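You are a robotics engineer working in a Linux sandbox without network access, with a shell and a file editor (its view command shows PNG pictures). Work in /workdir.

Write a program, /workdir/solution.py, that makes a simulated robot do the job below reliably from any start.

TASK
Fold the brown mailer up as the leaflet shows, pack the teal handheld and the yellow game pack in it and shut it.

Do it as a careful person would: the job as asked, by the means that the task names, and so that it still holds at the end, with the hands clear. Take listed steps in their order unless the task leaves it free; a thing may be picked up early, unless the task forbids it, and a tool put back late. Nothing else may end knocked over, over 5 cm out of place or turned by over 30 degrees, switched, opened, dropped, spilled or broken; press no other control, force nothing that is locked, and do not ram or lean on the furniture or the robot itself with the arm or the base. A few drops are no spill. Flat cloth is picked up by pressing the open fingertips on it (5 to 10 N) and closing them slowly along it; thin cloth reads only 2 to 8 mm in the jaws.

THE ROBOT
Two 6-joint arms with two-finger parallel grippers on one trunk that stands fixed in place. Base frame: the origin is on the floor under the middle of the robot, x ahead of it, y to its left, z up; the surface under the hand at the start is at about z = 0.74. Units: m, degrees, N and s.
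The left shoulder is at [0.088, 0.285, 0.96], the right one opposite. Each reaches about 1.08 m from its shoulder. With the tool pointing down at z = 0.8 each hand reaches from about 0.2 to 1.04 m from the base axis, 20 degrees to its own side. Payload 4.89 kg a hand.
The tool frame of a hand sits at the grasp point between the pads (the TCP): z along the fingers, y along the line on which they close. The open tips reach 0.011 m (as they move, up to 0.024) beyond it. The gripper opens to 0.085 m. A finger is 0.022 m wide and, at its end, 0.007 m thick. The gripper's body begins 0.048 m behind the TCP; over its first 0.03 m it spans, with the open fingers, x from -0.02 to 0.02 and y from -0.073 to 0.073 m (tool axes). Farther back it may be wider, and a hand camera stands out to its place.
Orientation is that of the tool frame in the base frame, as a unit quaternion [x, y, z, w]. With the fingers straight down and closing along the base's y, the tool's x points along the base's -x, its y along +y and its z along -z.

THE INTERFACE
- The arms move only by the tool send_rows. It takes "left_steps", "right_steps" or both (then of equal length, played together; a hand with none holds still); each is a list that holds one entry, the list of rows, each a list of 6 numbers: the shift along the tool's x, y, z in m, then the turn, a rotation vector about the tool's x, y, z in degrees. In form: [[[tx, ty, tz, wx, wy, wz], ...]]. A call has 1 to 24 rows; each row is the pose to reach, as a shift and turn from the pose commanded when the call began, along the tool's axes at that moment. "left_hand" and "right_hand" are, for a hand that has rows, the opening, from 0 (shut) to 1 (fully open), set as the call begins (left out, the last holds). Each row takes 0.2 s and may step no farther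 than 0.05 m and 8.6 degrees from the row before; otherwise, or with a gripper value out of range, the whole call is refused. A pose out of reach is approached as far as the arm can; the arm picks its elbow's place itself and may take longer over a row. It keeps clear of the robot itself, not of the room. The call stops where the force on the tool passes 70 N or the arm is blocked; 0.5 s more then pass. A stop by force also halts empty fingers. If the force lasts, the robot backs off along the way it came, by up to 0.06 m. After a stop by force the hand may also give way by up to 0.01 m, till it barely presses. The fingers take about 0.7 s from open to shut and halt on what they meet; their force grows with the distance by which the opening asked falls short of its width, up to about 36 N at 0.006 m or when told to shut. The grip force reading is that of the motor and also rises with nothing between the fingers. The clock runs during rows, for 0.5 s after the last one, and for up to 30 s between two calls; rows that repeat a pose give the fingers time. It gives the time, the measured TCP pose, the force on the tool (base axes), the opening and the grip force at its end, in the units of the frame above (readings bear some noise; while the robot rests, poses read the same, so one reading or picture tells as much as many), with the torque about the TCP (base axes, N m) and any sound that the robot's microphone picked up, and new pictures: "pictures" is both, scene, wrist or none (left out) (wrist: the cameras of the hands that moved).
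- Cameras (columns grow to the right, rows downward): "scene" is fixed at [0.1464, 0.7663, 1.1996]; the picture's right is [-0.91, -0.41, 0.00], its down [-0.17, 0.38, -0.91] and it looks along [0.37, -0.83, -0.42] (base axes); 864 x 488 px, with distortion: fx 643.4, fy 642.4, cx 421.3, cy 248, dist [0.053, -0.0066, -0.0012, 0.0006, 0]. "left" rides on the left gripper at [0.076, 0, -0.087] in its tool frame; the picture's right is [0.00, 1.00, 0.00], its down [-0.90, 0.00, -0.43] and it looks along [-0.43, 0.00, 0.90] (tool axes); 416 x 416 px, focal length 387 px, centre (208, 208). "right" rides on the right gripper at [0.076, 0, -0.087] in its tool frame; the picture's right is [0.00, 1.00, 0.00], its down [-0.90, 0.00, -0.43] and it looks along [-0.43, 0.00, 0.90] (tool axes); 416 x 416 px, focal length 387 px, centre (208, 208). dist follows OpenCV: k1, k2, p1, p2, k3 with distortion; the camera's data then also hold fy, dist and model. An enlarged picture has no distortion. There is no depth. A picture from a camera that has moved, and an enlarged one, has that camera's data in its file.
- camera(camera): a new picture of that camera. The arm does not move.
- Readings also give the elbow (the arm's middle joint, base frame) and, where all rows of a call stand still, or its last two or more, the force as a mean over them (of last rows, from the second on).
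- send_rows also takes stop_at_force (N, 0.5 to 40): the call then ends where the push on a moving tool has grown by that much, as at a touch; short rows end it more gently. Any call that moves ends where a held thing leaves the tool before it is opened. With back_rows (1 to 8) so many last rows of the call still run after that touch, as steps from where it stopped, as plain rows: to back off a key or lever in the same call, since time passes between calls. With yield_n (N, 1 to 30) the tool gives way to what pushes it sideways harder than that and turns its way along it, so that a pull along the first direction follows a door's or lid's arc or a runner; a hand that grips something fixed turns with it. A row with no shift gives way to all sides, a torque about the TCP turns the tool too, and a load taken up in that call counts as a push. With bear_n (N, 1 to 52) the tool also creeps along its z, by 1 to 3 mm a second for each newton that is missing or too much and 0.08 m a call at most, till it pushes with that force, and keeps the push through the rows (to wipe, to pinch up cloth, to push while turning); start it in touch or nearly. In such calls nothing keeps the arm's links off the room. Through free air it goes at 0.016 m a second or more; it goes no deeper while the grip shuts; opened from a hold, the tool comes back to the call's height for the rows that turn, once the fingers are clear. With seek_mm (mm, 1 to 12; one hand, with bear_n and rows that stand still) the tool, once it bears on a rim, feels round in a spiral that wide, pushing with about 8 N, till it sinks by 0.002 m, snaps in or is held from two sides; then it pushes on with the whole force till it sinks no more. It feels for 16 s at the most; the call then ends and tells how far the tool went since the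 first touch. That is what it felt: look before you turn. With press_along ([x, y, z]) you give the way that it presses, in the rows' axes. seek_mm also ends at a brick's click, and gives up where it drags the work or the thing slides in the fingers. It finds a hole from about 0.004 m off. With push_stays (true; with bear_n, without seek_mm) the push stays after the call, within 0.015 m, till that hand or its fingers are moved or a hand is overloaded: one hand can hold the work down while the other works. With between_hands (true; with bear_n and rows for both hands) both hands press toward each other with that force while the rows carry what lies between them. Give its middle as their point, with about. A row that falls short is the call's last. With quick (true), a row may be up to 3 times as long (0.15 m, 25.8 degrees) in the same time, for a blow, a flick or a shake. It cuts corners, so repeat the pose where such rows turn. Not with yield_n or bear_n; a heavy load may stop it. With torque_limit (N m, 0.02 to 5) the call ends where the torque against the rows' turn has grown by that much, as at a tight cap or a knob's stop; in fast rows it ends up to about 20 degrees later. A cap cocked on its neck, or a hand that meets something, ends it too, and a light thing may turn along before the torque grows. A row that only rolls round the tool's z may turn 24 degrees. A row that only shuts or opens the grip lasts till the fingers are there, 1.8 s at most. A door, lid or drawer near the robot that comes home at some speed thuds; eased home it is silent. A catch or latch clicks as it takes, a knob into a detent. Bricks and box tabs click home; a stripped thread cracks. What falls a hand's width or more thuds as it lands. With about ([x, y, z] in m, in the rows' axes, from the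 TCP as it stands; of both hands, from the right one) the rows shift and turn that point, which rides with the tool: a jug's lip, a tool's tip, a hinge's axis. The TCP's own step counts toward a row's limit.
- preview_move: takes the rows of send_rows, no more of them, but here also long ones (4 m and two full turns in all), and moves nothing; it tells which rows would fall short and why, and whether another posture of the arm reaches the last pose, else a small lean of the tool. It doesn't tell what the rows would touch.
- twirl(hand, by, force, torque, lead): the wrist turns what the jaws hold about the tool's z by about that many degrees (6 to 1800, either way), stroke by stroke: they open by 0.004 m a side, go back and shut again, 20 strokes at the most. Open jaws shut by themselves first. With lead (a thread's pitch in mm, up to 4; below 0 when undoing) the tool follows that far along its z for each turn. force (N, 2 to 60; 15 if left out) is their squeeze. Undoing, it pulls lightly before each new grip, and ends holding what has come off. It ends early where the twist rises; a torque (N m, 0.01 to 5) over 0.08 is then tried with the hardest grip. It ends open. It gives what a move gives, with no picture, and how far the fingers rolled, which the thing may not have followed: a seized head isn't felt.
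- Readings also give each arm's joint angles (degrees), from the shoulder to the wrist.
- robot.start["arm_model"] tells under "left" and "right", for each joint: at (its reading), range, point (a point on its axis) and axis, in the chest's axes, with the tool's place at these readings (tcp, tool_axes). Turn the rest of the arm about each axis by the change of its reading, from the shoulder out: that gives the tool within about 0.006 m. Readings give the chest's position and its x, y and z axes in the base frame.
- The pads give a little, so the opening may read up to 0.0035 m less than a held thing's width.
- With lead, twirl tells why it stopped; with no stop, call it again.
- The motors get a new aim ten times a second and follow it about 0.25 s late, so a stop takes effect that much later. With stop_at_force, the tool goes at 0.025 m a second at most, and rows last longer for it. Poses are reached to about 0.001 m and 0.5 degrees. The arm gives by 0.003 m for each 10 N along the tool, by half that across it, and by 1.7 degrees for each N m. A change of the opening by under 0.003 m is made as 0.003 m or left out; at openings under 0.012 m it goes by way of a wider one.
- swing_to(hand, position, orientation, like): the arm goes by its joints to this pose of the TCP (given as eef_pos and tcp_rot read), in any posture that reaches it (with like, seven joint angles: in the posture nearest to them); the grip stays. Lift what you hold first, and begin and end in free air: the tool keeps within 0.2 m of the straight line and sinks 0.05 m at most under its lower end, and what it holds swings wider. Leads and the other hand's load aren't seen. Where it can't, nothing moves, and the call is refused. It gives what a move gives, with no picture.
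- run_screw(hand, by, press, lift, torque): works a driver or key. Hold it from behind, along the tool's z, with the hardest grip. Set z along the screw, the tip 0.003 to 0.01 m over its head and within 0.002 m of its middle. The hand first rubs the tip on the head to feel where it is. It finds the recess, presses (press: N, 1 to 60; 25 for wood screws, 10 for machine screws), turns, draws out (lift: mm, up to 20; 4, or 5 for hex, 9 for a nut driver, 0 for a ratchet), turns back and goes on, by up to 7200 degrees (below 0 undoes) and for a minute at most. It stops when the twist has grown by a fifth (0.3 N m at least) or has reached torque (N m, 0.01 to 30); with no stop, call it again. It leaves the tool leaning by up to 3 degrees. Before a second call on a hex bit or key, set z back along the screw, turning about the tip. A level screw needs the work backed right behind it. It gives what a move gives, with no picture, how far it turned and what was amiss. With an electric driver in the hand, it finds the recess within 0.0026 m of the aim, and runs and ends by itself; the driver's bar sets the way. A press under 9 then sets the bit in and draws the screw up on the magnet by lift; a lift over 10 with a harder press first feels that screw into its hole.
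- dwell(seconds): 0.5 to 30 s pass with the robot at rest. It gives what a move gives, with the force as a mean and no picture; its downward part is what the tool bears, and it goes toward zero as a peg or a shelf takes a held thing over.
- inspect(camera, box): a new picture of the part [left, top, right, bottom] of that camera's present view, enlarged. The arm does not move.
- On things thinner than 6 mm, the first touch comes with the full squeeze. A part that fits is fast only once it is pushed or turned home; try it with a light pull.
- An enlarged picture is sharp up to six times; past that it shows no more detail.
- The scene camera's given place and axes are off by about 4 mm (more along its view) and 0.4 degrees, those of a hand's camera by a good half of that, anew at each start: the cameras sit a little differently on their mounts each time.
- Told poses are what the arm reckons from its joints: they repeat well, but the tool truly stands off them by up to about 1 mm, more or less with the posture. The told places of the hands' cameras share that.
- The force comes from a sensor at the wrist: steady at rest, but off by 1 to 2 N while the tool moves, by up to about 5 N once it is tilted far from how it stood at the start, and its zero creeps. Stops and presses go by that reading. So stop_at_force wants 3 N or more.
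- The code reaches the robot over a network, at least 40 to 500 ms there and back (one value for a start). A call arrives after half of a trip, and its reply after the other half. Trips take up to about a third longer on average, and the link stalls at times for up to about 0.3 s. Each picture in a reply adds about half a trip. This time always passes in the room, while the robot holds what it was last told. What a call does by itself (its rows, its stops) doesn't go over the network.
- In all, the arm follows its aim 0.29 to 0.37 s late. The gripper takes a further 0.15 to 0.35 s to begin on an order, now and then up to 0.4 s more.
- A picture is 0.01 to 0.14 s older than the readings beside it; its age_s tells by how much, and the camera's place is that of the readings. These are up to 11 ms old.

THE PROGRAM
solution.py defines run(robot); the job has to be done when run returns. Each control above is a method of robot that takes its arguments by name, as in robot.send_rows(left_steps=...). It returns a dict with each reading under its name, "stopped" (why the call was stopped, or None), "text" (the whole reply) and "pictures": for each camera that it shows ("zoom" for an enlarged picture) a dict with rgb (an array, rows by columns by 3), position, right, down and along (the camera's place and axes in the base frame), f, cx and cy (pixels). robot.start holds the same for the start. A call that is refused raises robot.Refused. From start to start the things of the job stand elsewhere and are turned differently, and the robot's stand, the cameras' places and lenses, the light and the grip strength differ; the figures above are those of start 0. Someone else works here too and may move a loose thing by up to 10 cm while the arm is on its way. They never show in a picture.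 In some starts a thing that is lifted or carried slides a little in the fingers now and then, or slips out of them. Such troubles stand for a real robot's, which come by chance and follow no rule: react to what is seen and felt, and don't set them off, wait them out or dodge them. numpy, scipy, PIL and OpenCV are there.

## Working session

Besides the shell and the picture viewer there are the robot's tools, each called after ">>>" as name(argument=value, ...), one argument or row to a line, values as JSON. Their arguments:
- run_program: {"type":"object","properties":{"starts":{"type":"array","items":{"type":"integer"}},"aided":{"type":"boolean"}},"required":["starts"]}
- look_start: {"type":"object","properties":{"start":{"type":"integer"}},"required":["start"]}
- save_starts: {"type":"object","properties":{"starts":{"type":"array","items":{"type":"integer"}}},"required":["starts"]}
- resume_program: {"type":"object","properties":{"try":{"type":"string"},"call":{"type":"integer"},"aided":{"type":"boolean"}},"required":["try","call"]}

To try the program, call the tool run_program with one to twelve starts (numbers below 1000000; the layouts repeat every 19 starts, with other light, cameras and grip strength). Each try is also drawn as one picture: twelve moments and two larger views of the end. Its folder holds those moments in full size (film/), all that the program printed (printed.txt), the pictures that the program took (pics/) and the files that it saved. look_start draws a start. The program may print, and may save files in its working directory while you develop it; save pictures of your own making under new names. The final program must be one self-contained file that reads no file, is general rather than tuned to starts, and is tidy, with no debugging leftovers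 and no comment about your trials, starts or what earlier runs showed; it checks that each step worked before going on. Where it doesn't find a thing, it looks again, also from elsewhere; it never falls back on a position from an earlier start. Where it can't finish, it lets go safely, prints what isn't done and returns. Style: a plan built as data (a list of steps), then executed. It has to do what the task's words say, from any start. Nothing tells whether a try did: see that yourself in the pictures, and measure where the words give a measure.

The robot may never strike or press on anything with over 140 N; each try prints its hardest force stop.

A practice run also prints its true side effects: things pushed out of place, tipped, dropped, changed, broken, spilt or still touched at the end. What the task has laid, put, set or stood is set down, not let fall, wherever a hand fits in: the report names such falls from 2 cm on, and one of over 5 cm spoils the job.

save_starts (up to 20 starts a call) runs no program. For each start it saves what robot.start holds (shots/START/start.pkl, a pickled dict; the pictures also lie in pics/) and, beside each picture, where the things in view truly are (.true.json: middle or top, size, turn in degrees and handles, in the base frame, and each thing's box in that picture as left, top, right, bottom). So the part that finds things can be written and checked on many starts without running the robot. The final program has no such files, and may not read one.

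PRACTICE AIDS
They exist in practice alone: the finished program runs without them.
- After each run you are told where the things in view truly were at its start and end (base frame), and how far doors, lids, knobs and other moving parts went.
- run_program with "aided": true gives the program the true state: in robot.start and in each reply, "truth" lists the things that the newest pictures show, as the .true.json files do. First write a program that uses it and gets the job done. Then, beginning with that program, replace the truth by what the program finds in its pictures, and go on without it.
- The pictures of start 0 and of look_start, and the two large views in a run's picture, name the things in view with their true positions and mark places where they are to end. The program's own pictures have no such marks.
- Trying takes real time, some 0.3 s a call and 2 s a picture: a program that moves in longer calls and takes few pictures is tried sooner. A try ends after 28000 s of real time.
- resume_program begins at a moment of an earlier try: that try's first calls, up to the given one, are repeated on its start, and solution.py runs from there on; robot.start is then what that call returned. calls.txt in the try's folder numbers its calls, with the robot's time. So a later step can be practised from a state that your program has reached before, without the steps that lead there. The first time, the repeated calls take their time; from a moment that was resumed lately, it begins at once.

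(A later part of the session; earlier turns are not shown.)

```bash
cd /workdir; wc -l src/*.py
```

```text
  183 src/10_geometry.py
  223 src/20_vision.py
  180 src/30_hands.py
  227 src/40_job.py
  324 src/50_folding.py
  180 src/60_packing.py
  132 src/70_plan.py
 1449 total
```

```bash
cd /workdir; cat src/10_geometry.py src/30_hands.py
```

```text
"""Folds the brown mailer as its leaflet shows, packs the handheld and the game pack in it and shuts it.

Lengths are in mm, angles in degrees and forces in N. The mailer's own frame has its origin on the table under
the middle of the floor panel, u to the right as seen from the front wall, v toward the lid and z up.
A side is -1 for left and +1 for right. One hand holds the mailer down while the other folds it.
"""
from dataclasses import dataclass, field, replace
from functools import partial
from itertools import product
from operator import itemgetter
from typing import Callable, Optional

import cv2
import numpy as np
from scipy.ndimage import map_coordinates
from scipy.spatial.transform import Rotation

LEFT, RIGHT = -1, 1
SIDE_NAME = {LEFT: "left", RIGHT: "right"}
U, V, UP = np.eye(3)
TABLE = 740.0


class Trouble(Exception):
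    """Something did not go as it should; the step can be tried again."""


# ---------------------------------------------------------------------------------------------- geometry

def sin(angle):
    return np.sin(np.radians(angle))


def cos(angle):
    return np.cos(np.radians(angle))


def bearing(x, y):
    return np.degrees(np.arctan2(y, x))


def wrap(angle, period=360):
    return (angle + period / 2) % period - period / 2


def unit(vector):
    return np.asarray(vector, float) / np.linalg.norm(vector)


def turn(axis, angle):
    return cv2.Rodrigues(np.asarray(axis, float) * np.radians(angle))[0]


def axes(z, x):
    """The axes whose z is as given and whose x is as near as can be to the one given."""
    z = unit(z)
    x = unit(x - z * np.dot(x, z))
    return np.column_stack([x, np.cross(z, x), z])


def frame(position, rotation=np.eye(3)):
    result = np.eye(4)
    result[:3, :3], result[:3, 3] = rotation, position
    return result


def on_table(state):
    """The frame of a thing that lies at state's x, y and yaw."""
    return frame((state["x"], state["y"], TABLE + state.get("z", 0)), turn(UP, state["yaw"]))


def shift(state, other):
    return np.hypot(state["x"] - other["x"], state["y"] - other["y"])


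def carry(transform, points):
    return np.asarray(points, float) @ transform[:3, :3].T + transform[:3, 3]


def turn_between(start, end):
    return Rotation.from_matrix(start[:3, :3].T @ end[:3, :3]).as_rotvec(degrees=True)


def distance(start, end):
    """The shift and the turn from one frame to another."""
    return np.linalg.norm(end[:3, 3] - start[:3, 3]), np.linalg.norm(turn_between(start, end))


def blend(start, end, share):
    return frame(start[:3, 3] + (end[:3, 3] - start[:3, 3]) * share,
                 start[:3, :3] @ turn(turn_between(start, end), share))


def rectangle(u0, u1, v0, v1):
    return [(u0, v0), (u1, v0), (u1, v1), (u0, v1)]


def prism(outline, bottom, top):
    return np.array([(u, v, z) for z in (bottom, top) for u, v in outline])


# ---------------------------------------------------------------------------------------------- the things

CARD = 2.7              # thickness of the board; the creases lie in its middle plane
HALF = CARD / 2
WALL_V = 56.4           # creases of the front and back walls
WALL = 59.0             # height of these walls
LID = 109.5
FLAP = 52.6
WING_U = 84.5           # creases of the lid's wings
EAR_U = 92.5            # creases of the ears
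SIDE_U = 95.9           # creases of the outer side walls
RIDGE_U = 158.0         # middle of the strip that becomes a side wall's ridge
TAB_U = 218.3           # free edge of an inner side wall
RIDGE_TOP = 61.6
LID_HINGE = np.array([0, WALL_V, HALF + WALL])


def blank():
    """The mailer's panels as laid flat: name -> (parent, point on the crease, its axis, outline)."""
    lid_v = WALL_V + WALL
    flap_v = lid_v + LID
    flap = [(80.7, flap_v), (80.7, 256.5), (79.1, 264.5), (74.5, 271.3), (67.7, 275.9), (59.7, flap_v + FLAP)]
    ear = [(EAR_U, 59.3), (140.5, 59.3), (144, 63), (144, 97), (119, 111), (EAR_U, 113.5)]
    wing = [(WING_U, 118), (92, 119), (100, 122), (110, 130), (120, 141), (134.3, 163), (134.3, 199.5), (WING_U, 218)]
    inner = [(161.7, -53.6), (TAB_U, -50.6), (TAB_U, 50.6), (161.7, 53.6)]
    panels = {
        "floor": (None, None, None, rectangle(-SIDE_U, SIDE_U, -WALL_V, WALL_V)),
        "front": ("floor", -WALL_V * V, -U, rectangle(-EAR_U, EAR_U, -lid_v, -WALL_V)),
        "back": ("floor", WALL_V * V, U, rectangle(-EAR_U, EAR_U, WALL_V, lid_v)),
        "lid": ("back", lid_v * V, U, rectangle(-WING_U, WING_U, lid_v, flap_v)),
        "flap": ("lid", flap_v * V, U, flap + [(-u, v) for u, v in flap[::-1]]),
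    }
    for side, name in SIDE_NAME.items():
        for part, parent, crease, outline in (
                ("front ear", "front", EAR_U, [(u, -v) for u, v in ear]),
                ("back ear", "back", EAR_U, ear),
                ("wing", "lid", WING_U, wing),
                ("outer", "floor", SIDE_U, rectangle(SIDE_U, 154.8, -58, 58)),
                ("ridge", f"{name} outer", 154.8, rectangle(154.8, 161.7, -53.8, 53.8)),
                ("inner", f"{name} ridge", 161.7, inner)):
            panels[f"{name} {part}"] = (parent, side * crease * U, -side * V, [(side * u, v) for u, v in outline])
    return panels


class Mailer:
    """Its state holds x, y, yaw and the angle of each panel's crease."""
    name, colour = "mailer", "brown"
    panels = blank()
    slabs = {name: prism(panel[3], -HALF, HALF) for name, panel in panels.items()}
    flat = {name: 0.0 for name in panels if name != "floor"}

    def solids(self, state):
        frames = {"floor": on_table(state) @ frame(HALF * UP)}
        for name in self.flat:
            parent, point, axis, _ = self.panels[name]
            fold = turn(axis, state[name])
            frames[name] = frames[parent] @ frame(point - fold @ point, fold)
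        return [carry(frames[name], slab) for name, slab in self.slabs.items()]


@dataclass(frozen=True)
class Item:
    """A flat block with rounded corners. Its state holds x, y, z and the yaw of its length."""
    name: str
    colour: str
    length: float
    width: float
    height: float
    rounding: float

    def solids(self, state):
        half = np.array([self.length, self.width]) / 2 - self.rounding
        outline = [half * np.sign([cos(corner), sin(corner)]) + self.rounding * np.array([cos(angle), sin(angle)])
                   for corner in (45, 135, 225, 315) for angle in (corner - 45, corner, corner + 45)]
        return [carry(on_table(state), prism(outline, 1, self.height - 1))]


MAILER = Mailer()
HANDHELD = Item("handheld", "teal", 120, 52, 18, 8)
GAME_PACK = Item("game pack", "yellow", 52, 42, 17, 2)


# ---------------------------------------------------------------------------------------------- the hands

OPEN = 85.0
PAD = 11.0              # half the width of a finger
FINGER = 5.5            # thickness of a fingertip
STIFFNESS = 3.3         # of an arm along its tool, in N per mm
CAMERA = np.array([76.0, 0, -87])   # in the tool's frame
CAMERA_TILT = 25.4


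def tip_length(opening):
    """How far the fingertips reach beyond the TCP; they swing on links of 57.5 mm."""
    return np.sqrt(57.5 ** 2 - (opening / 2 - 5.7) ** 2) - 33.6


def tool(to_u=0, to_v=0, camera=-V):
    """The axes of a hand that points down and leans by these angles toward u and v, its camera on the given side."""
    return axes(-UP - U * np.tan(np.radians(to_u)) - V * np.tan(np.radians(to_v)), camera)


def tip(point, rotation, opening=0.0, toward=None, depth=0.0):
    """The pose that puts the middle between the fingertips on a point.

    With toward, it is the tip of the finger on that side, this deep behind its pad.
    """
    across = 0 if toward is None else np.sign(toward @ rotation[:, 1]) * (opening / 2 + depth)
    return frame(point - rotation @ (0, across, tip_length(opening)), rotation)


def tips(points, rotation, opening=0.0):
    return [tip(point, rotation, opening) for point in points]


def girth(direction, rotation):
    """How far the shut fingertips reach from their middle in this direction."""
    return PAD * abs(direction @ rotation[:, 0]) + FINGER * abs(direction @ rotation[:, 1])


def proper(pose):
    """A mirrored pose made right-handed again; the gripper is its own mirror image."""
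    return pose @ np.diag([1, np.sign(np.linalg.det(pose)), 1, 1])


class Rig:
    """The robot with its two hands and its newest readings."""

    def __init__(self, robot):
        self.robot, self.readings = robot, dict(robot.start)
        self.hands = {side: Hand(self, side) for side in SIDE_NAME}

    def call(self, control, **arguments):
        try:
            reply = getattr(self.robot, control)(**arguments)
        except self.robot.Refused as refusal:
            raise Trouble(f"the robot refused a move: {refusal}") from refusal
        self.readings.update(reply)
        return reply

    def wait(self, seconds):
        self.call("dwell", seconds=seconds)

    def view(self, camera, mount):
        picture = self.call("camera", camera=camera)["pictures"][camera]
        return View(picture, mount, [part for hand in self.hands.values() for part in hand.solids()])


class Hand:
    """One arm. The poses and directions that it is given are in the frame `site`.

    That frame may be a mirror image, so that a move written for the right side serves the left side too.
    """

    def __init__(self, rig, side):
        self.rig, self.side, self.name = rig, side, SIDE_NAME[side]
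        self.site, self.aim, self.mount = np.eye(4), self.measured(), np.zeros(6)
        self.loaded, self.clicks = False, 0

    def reading(self, what):
        return np.asarray(self.rig.readings[f"{self.name}_{what}"], float)

    def measured(self):
        return frame(1000 * self.reading("eef_pos"), Rotation.from_quat(self.reading("tcp_rot")).as_matrix())

    def in_base(self, pose):
        return proper(self.site @ pose)

    def pose(self):
        """The pose last asked for."""
        return proper(np.linalg.inv(self.site) @ self.aim)

    def fingertips(self):
        return carry(np.linalg.inv(self.site) @ self.measured(), (0, 0, tip_length(self.gap())))

    def gap(self):
        return 1000 * self.reading("finger_gap")

    def support(self):
        """The upward force on the tool."""
        return self.reading("ft_force")[2]

    def solids(self):
        """Convex parts that cover the gripper, its camera and the wrist."""
        half = self.gap() / 2
        parts = [prism([(48 * cos(angle), 48 * sin(angle)) for angle in range(0, 360, 45)], -300, -60),
                 prism(rectangle(-60, 100, -22, 22), -125, -66)]
        for side in SIDE_NAME:
            end = prism(rectangle(-PAD, PAD, side * half, side * (half + 9)), -10, tip_length(self.gap()))
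            parts.append(np.vstack([end, prism(rectangle(-20, 20, side * 8, side * 73), -75, -55)]))
        return [carry(self.measured(), part) for part in parts]

    def view(self):
        return self.rig.view(self.name, self.mount)

    def move(self, *poses, opening=None, stride=40, rest=0, **options):
        """Goes through these poses and stays for some rows. True if it ended at a touch that was asked for."""
        rows, last = [], self.aim
        for pose in [self.in_base(pose) for pose in poses] or [self.aim]:
            shift, angle = distance(last, pose)
            count = max(1, int(np.ceil(max(shift / stride, angle / 7.4))))
            rows += [blend(last, pose, (number + 1) / count) for number in range(count)]
            last = pose
        rows += [last] * rest
        if opening is not None:
            options[f"{self.name}_hand"] = float(np.clip(opening / OPEN, 0, 1))
        for _ in range(len(rows) + 5):
            stopped = self.play(rows[:24], options)
            if not stopped:
                rows = rows[24:]
                if not rows:
                    return False
            elif "left the tool" in stopped and not self.loaded:    # only card that the fingers brushed
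                rows = rows[np.argmin([sum(distance(self.aim, row)) for row in rows[:24]]):]
            elif "stop_at_force" in options and "left the tool" not in stopped:
                return True
            else:
                break
        raise Trouble(stopped)

    def steps(self, rows):
        """These poses in the base frame, as the argument that the robot takes."""
        steps = [[*carry(np.linalg.inv(self.aim), row[:3, 3]) / 1000, *turn_between(self.aim, row)] for row in rows]
        return {f"{self.name}_steps": [np.array(steps).tolist()]}

    def reaches(self, *poses):
        reply = self.rig.call("preview_move", **self.steps([self.in_base(pose) for pose in poses]))
        return "would fall short" not in reply["text"]

    def play(self, rows, options):
        """Sends one call's rows and tells why they were stopped, if they were."""
        reply = self.rig.call("send_rows", **self.steps(rows), **options)
        self.clicks += sum(line.count("click") for line in reply["text"].split("\n") if line.startswith("heard"))
        short = f"{self.name} hand out of reach" in reply["text"]
        self.aim = self.measured() if reply["stopped"] or short else rows[-1]
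        if short and not reply["stopped"] and max(distance(self.aim, rows[-1])) > 10:
            raise Trouble(f"the {self.name} hand can't reach so far")
        return reply["stopped"]

    def travel(self, *poses, opening=None):
        """Goes through free air, rolling the way round that the wrist allows, and comes to rest."""
        def roll(pose):
            return wrap(self.side * bearing(-pose[0, 0], -pose[1, 0]) - 20)

        if abs(roll(self.in_base(poses[0])) - roll(self.aim)) > 180:
            poses = (blend(self.pose(), poses[0], 0.5) @ frame(0, turn(UP, 180)), *poses)
        self.move(*poses, opening=opening, rest=1)
        self.aim = self.measured()

    def rise(self, height, **options):
        self.move(frame(height * UP) @ self.pose(), **options)

    def retreat(self, pose, **options):
        """Goes to this pose or, if the arm can't get there, straight up."""
        self.move(pose if self.reaches(pose) else frame(120 * UP) @ self.pose(), **options)

    def bear(self, force, way=-UP, rest=5, **options):
        """Creeps this way until it pushes with this force."""
        along = self.aim[:3, :3].T @ self.site[:3, :3] @ way
        self.move(rest=rest, bear_n=force, press_along=along.tolist(), **options)
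```

```bash
cd /workdir; cat src/60_packing.py src/70_plan.py
```

```text
# ---------------------------------------------------------------------------------------------- packing

GRIP_HEIGHT = 4.5       # of the fingertips over an item's underside
CARRY_HEIGHT = RIDGE_TOP + 16 + GRIP_HEIGHT
LANE = -20.0            # things come in over a side wall here, between the front wall and the lid's wings
HOVERS = [(0, 0, 125), (-55, 0, 125), (-25, 50, 150)]       # fingertips over an item; glare may hide it from one place


def seen_from(hand, state):
    """Where a thing lies in a hand's present frame."""
    return carry(np.linalg.inv(hand.site), on_table(state)[:3, 3])


def choose_grip(job, item):
    """The width to take an item by, and the turn from its length to the hand's x.

    The game pack is taken along its length, unless a finger would come down on the mailer that way.
    """
    def gap(grip):
        across = turn(UP, job.items[item]["yaw"] + grip[1])[:2, 1]
        return clearance(job.mailer, on_table(job.items[item])[:2, 3] + np.outer((1, -1), 45 * across), TRAY)

    crosswise, lengthwise = (item.width, 0), (item.length, 90)
    return crosswise if item.length > OPEN or gap(lengthwise) < min(gap(crosswise), 15) else lengthwise


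def hover_over(job, hand, item):
    """Brings the open hand over an item, following it until a last look finds it at rest.

    Gives the hand the frame of its grip, and tells the width between the fingers.
    """
    u, v, _ = seen_from(hand, job.items[item])
    if v > WALL_V:
        hand.travel(tip((max(u, AROUND), v, 135), tool()), opening=OPEN)
    misses = 0
    for _ in range(9):
        state, (width, quarter) = job.items[item], choose_grip(job, item)
        yaw = hand.side * (wrap(hand.side * (state["yaw"] + quarter) - 30, 180) + 30)
        hand.site = on_table({**state, "yaw": yaw})
        hand.travel(tip(HOVERS[misses % len(HOVERS)], tool(camera=-U)), opening=OPEN)
        view = hand.view()
        seen = search_item(view, item)
        if not seen:
            misses, rough = misses + 1, glimpse(view, item, state)
            seen = rough if rough and (misses > len(HOVERS) or shift(rough, state) > 30) else None
        if seen:
            job.items[item], twist = seen, wrap(seen["yaw"] - state["yaw"], 180)
            if shift(seen, state) < 12 and abs(twist) < 12:
                hand.site = on_table({**seen, "yaw": yaw + twist})
                return width
    del job.items[item]
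    raise Trouble(f"the {item.name} is not where it was")


def pick_up(job, hand, item, lift):
    """Takes an item from above and lifts it so far. Tells the width by which it is held."""
    width = hover_over(job, hand, item)
    rotation = tool(camera=-U)
    hand.move(tip((0, 0, 95), rotation, width), opening=width + 16)
    del job.items[item]
    hand.move(tip((0, 0, GRIP_HEIGHT), rotation, width), stop_at_force=6)
    hand.move(opening=0, rest=4)
    if hand.gap() < item.height - 4:
        raise Trouble(f"the fingers missed the {item.name}")
    hand.loaded = True
    hand.rise(lift, stride=20)
    check_grip(hand, item)
    return hand.gap()


def check_grip(hand, item):
    if hand.gap() < item.height - 4:
        raise Trouble(f"the {item.name} slipped out of the fingers")


def set_down(hand, floor):
    """Lowers what the hand holds until it touches, or to just below a floor at this height, and lets go."""
    hand.rise(floor + GRIP_HEIGHT - 2 - hand.fingertips()[2], stop_at_force=5)
    hand.loaded = False
    hand.move(opening=hand.gap() + 7, rest=3)
    hand.rise(CARRY_HEIGHT - hand.fingertips()[2], stride=20)


def nearer_hand(job, item):
    return job.hands[LEFT if job.place_of(item)["y"] > job.mailer["y"] else RIGHT]


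def make_room(job, _):
    """Chooses where to fold the mailer, and sets aside the items that would be in the way."""
    for item in ITEMS:
        job.place_of(item)
    job.place = choose_place(job)
    keep_room(job)


def keep_room(job):
    """Sets aside each item that lies in the way, going by the newest look at the mailer. True if there was one."""
    for item in ITEMS:
        seen = job.last_view and search_item(job.last_view, item)
        if seen and (item not in job.items or shift(seen, job.items[item]) > 20):
            job.items[item] = seen
        job.place_of(item)
    items = in_the_way(job, job.place)
    for item in items:
        release(job)
        job.last_view = None
        hand, spot = nearer_hand(job, item), choose_spot(job, item)
        job.attend(hand)
        pick_up(job, hand, item, HANDHELD.height + 6)
        carried = hand.pose()
        hand.site[:2, 3] = spot["x"], spot["y"]
        hand.move(carried)
        check_grip(hand, item)
        set_down(hand, 0)
        job.items[item] = spot
        hover_over(job, hand, item)
        job.stand(hand, MAILER_VIEWS[0])
    return bool(items)


def carry_in(job, hand, item):
    """Lays the handheld in the middle of the floor, and the game pack before it or, failing room, on it."""
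    width = pick_up(job, hand, item, CARRY_HEIGHT - GRIP_HEIGHT)
    job.attend(hand)
    if item is HANDHELD:
        spot, rotation = (0, 1), tool(camera=U)
    else:
        fits = job.footprint(HANDHELD)[:, 1].min() > -1 and width > (item.length + item.width) / 2
        spot, rotation = (15, -24) if fits else seen_from(hand, job.items[HANDHELD])[:2], tool()
    u, v, z = hand.fingertips()
    way = [(max(u, AROUND), v)] if v > WALL_V else []
    hand.travel(*tips([(*point, z) for point in way + [(AROUND, LANE), (spot[0], LANE), spot]], rotation, width))
    check_grip(hand, item)
    set_down(hand, CARD)
    hand.move(tip((spot[0], -65, 150), rotation))


def draw_inward(job, hand, item):
    """With the fingertips on its back, draws an item away from the wall on or against which it has come to lie."""
    job.attend(hand)
    start = seen_from(hand, job.items.pop(item))[:2]
    goal = np.array((0, 1) if item is HANDHELD else (np.clip(start[0], -25, 25), max(start[1], -17)))
    rotation = tool(-start[0] / 6, -start[1] / 4)
    hand.travel(tip((start[0], -40, 150), rotation), tip((*start, 105), rotation), opening=0)
    if hand.move(tip((*start, CARD + 8), rotation), stop_at_force=3):
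        hand.move(frame((*goal - start, 0)) @ hand.pose(), stride=3, bear_n=5)
    hand.move(frame(60 * UP) @ hand.pose(), tip((goal[0], -65, 150), rotation))


def settle(job, hand, item):
    """Sees to it that an item lies in the mailer and clear of its walls."""
    for _ in range(4):
        if not job.look_inside(hand, item):
            raise Trouble(f"the {item.name} does not lie in the mailer")
        if job.lies_clear(item):
            return
        draw_inward(job, hand, item)
    raise Trouble(f"the {item.name} lies in the lid's way")


def pack(job, hand, item):
    if not job.lies_inside(item):
        carry_in(job, hand, item)
    settle(job, hand, item)


def push_back(job, hand):
    """Slides the handheld to the back wall, which makes room for the game pack and for the flap."""
    handheld = job.place_of(HANDHELD)
    job.attend(hand)
    u, rotation = seen_from(hand, handheld)[0], tool(0, 8)
    hand.travel(tip((u, -42.5, 90), rotation), opening=0)
    del job.items[HANDHELD]
    hand.move(tip((u, -42.5, 32), rotation))
    if not hand.move(tip((u, -42.5, 11), rotation), stop_at_force=6):
        hand.move(tip((u, -6, 11), rotation), stop_at_force=6)
    hand.move(*tips([(u, -30, 30), (u, -50, 150)], rotation))
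    settle(job, hand, HANDHELD)


# ---------------------------------------------------------------------------------------------- the plan

TRIES = 4


@dataclass(frozen=True)
class Step:
    """side picks the hand that works, hold tells what the other does meanwhile.

    outcome has the angles at which the creases should come to rest, least those that show that the step worked.
    """
    what: str
    action: Callable
    side: Callable
    hold: Optional[Hold] = None
    outcome: dict = field(default_factory=dict)
    least: dict = field(default_factory=dict)
    needs_room: bool = False


def fixed(side):
    return lambda job: side


def by_lid(job):
    """The hand on the side to which the flat lid points."""
    return LEFT if wrap(job.mailer["yaw"] + 90) > 0 else RIGHT


def by_item(item):
    return lambda job: nearer_hand(job, item).side


def tray_steps():
    """From the flat blank to a tray with four walls, in the leaflet's order."""
    on_floor, right = Hold((0, -28, 9), (35, 0)), fixed(RIGHT)
    by_ears, by_side = (Hold((u, 0, 9), (18, -3), camera=(1, -0.47, 0)) for u in (5, 28))
    steps = [
        Step("lift the lid's edge", lift_lid, by_lid, on_floor, {"lid": 14}, {"lid": 7}),
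        Step("raise the back wall", raise_back, by_lid, on_floor, {"back": 36, "lid": 14}, {"back": 25}),
        Step("bring the mailer square before the robot", haul, by_lid, on_floor, {"back": 46}, {"back": 35}),
        Step("lift the front wall", lift_front, right, Hold((-22, 42, 9), (40, 0)), {"front": 21}, {"front": 14}),
        Step("fold the back wall up", fold_back, right, Hold((0, -42, 9), (35, -15)),
             {"back": 85, "lid": -24, "left back ear": -24, "right back ear": -24}, {"back": 70}),
        Step("fold the front wall up", fold_front, right, Hold((-15, 18, 9), (32, -8)),
             {"front": 87, "left front ear": -20, "right front ear": -20}, {"front": 62}),
    ]
    for side in (RIGHT, LEFT):
        name, hand = SIDE_NAME[side], fixed(side)
        for ear, end in ((f"{name} back ear", 1), (f"{name} front ear", -1)):
            steps += [Step(f"fold the {ear} in", partial(fold_ear, end=end), hand, by_ears, {ear: 87}, {ear: 60})]
        if side == RIGHT:       # once this side is locked, it holds both walls
            steps += [Step("set the walls upright", press_ears, hand, by_ears, {"back": 84}, {"back": 78})]
        wall = {f"{name} {part}": 90 for part in ("outer", "ridge", "inner")}
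        steps += [Step(f"lift the {name} side's edge", lift_side, hand, by_side,
                       {f"{name} inner": 25}, {f"{name} inner": 14}),
                  Step(f"roll the {name} side wall in and lock it", roll_side, hand, by_side,
                       {**wall, "front": 89, "back": 89}, {f"{name} outer": 68})]
    return [replace(step, needs_room=True) for step in steps]


def make_plan():
    clamp, right = Hold((92.45, -15, 10), (0, -15), force=45, opening=34), fixed(RIGHT)
    on_ridge = Hold((90.3, 5, RIDGE_TOP + 8), (45, 0), force=32, way=(-sin(10), 0, -cos(10)))
    return [
        Step("find the blank and the things to pack", survey, right),
        Step("make room for the folding", make_room, right),
        *tray_steps(),
        Step("fold the lid's left wing in", fold_wing, fixed(LEFT), clamp, {"left wing": 95}, {"left wing": 80}),
        Step("fold the lid's right wing in", fold_wing, right, clamp, {"right wing": 95}, {"right wing": 80}),
        Step("fold the lid's flap", fold_flap, right, clamp, {"flap": 67, "lid": -31}, {"flap": 50}),
        Step("pack the handheld", partial(pack, item=HANDHELD), by_item(HANDHELD), on_ridge),
        Step("slide the handheld to the back wall", push_back, right, on_ridge),
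        Step("pack the game pack", partial(pack, item=GAME_PACK), by_item(GAME_PACK), on_ridge),
        Step("shut the lid", shut_lid, right, on_ridge, {"lid": 90, "flap": 90}, {"lid": 83}),
    ]


def attempt(job, step, again):
    hand = job.hands[step.side(job)]
    if again and step.outcome:
        halfway = {crease: (job.mailer[crease] + angle) / 2 for crease, angle in step.outcome.items()}
        job.look(hand, [{}, halfway, step.outcome], step.least)
    if step.hold:
        take_hold(job, job.other(hand), step.hold)
    if step.needs_room and keep_room(job):
        take_hold(job, job.other(hand), step.hold)
    job.attend(hand)
    step.action(job, hand)
    if step.outcome:
        job.look(hand, [step.outcome, {}], step.least)
    for crease, least in step.least.items():
        if job.mailer[crease] < least:
            raise Trouble(f"the crease '{crease}' rests at only {job.mailer[crease]:.0f} degrees")


def back_off(job):
    """Sets down what is carried, lets go of the mailer and takes both hands clear."""
    holder = job.held and job.held[0]
    for hand in sorted(job.hands.values(), key=lambda hand: hand is holder):
        try:
            if hand is holder:
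                release(job)
                continue
            job.attend(hand)
            if hand.loaded and hand.gap() > 10:
                set_down(hand, 0)
            hand.loaded = False
            if hand.fingertips()[2] < 200:
                hand.rise(6)
                hand.move(opening=min(hand.gap() + 20, OPEN), rest=2)
                hand.retreat(hand.pose() @ frame(-70 * UP), stride=20)
            job.stand(hand, MAILER_VIEWS[0])
        except Trouble as trouble:
            print(f"The {hand.name} hand could not get clear: {trouble}")


def run(robot):
    job, plan = Job(robot), make_plan()
    for number, step in enumerate(plan):
        for count in range(TRIES):
            try:
                attempt(job, step, again=count > 0)
                break
            except Trouble as trouble:
                print(f"Trying to {step.what}: {trouble}")
                back_off(job)
        else:
            print("Not done:", "; ".join(step.what for step in plan[number:]))
            return
    back_off(job)
    print("The mailer is folded, packed and shut.")
```

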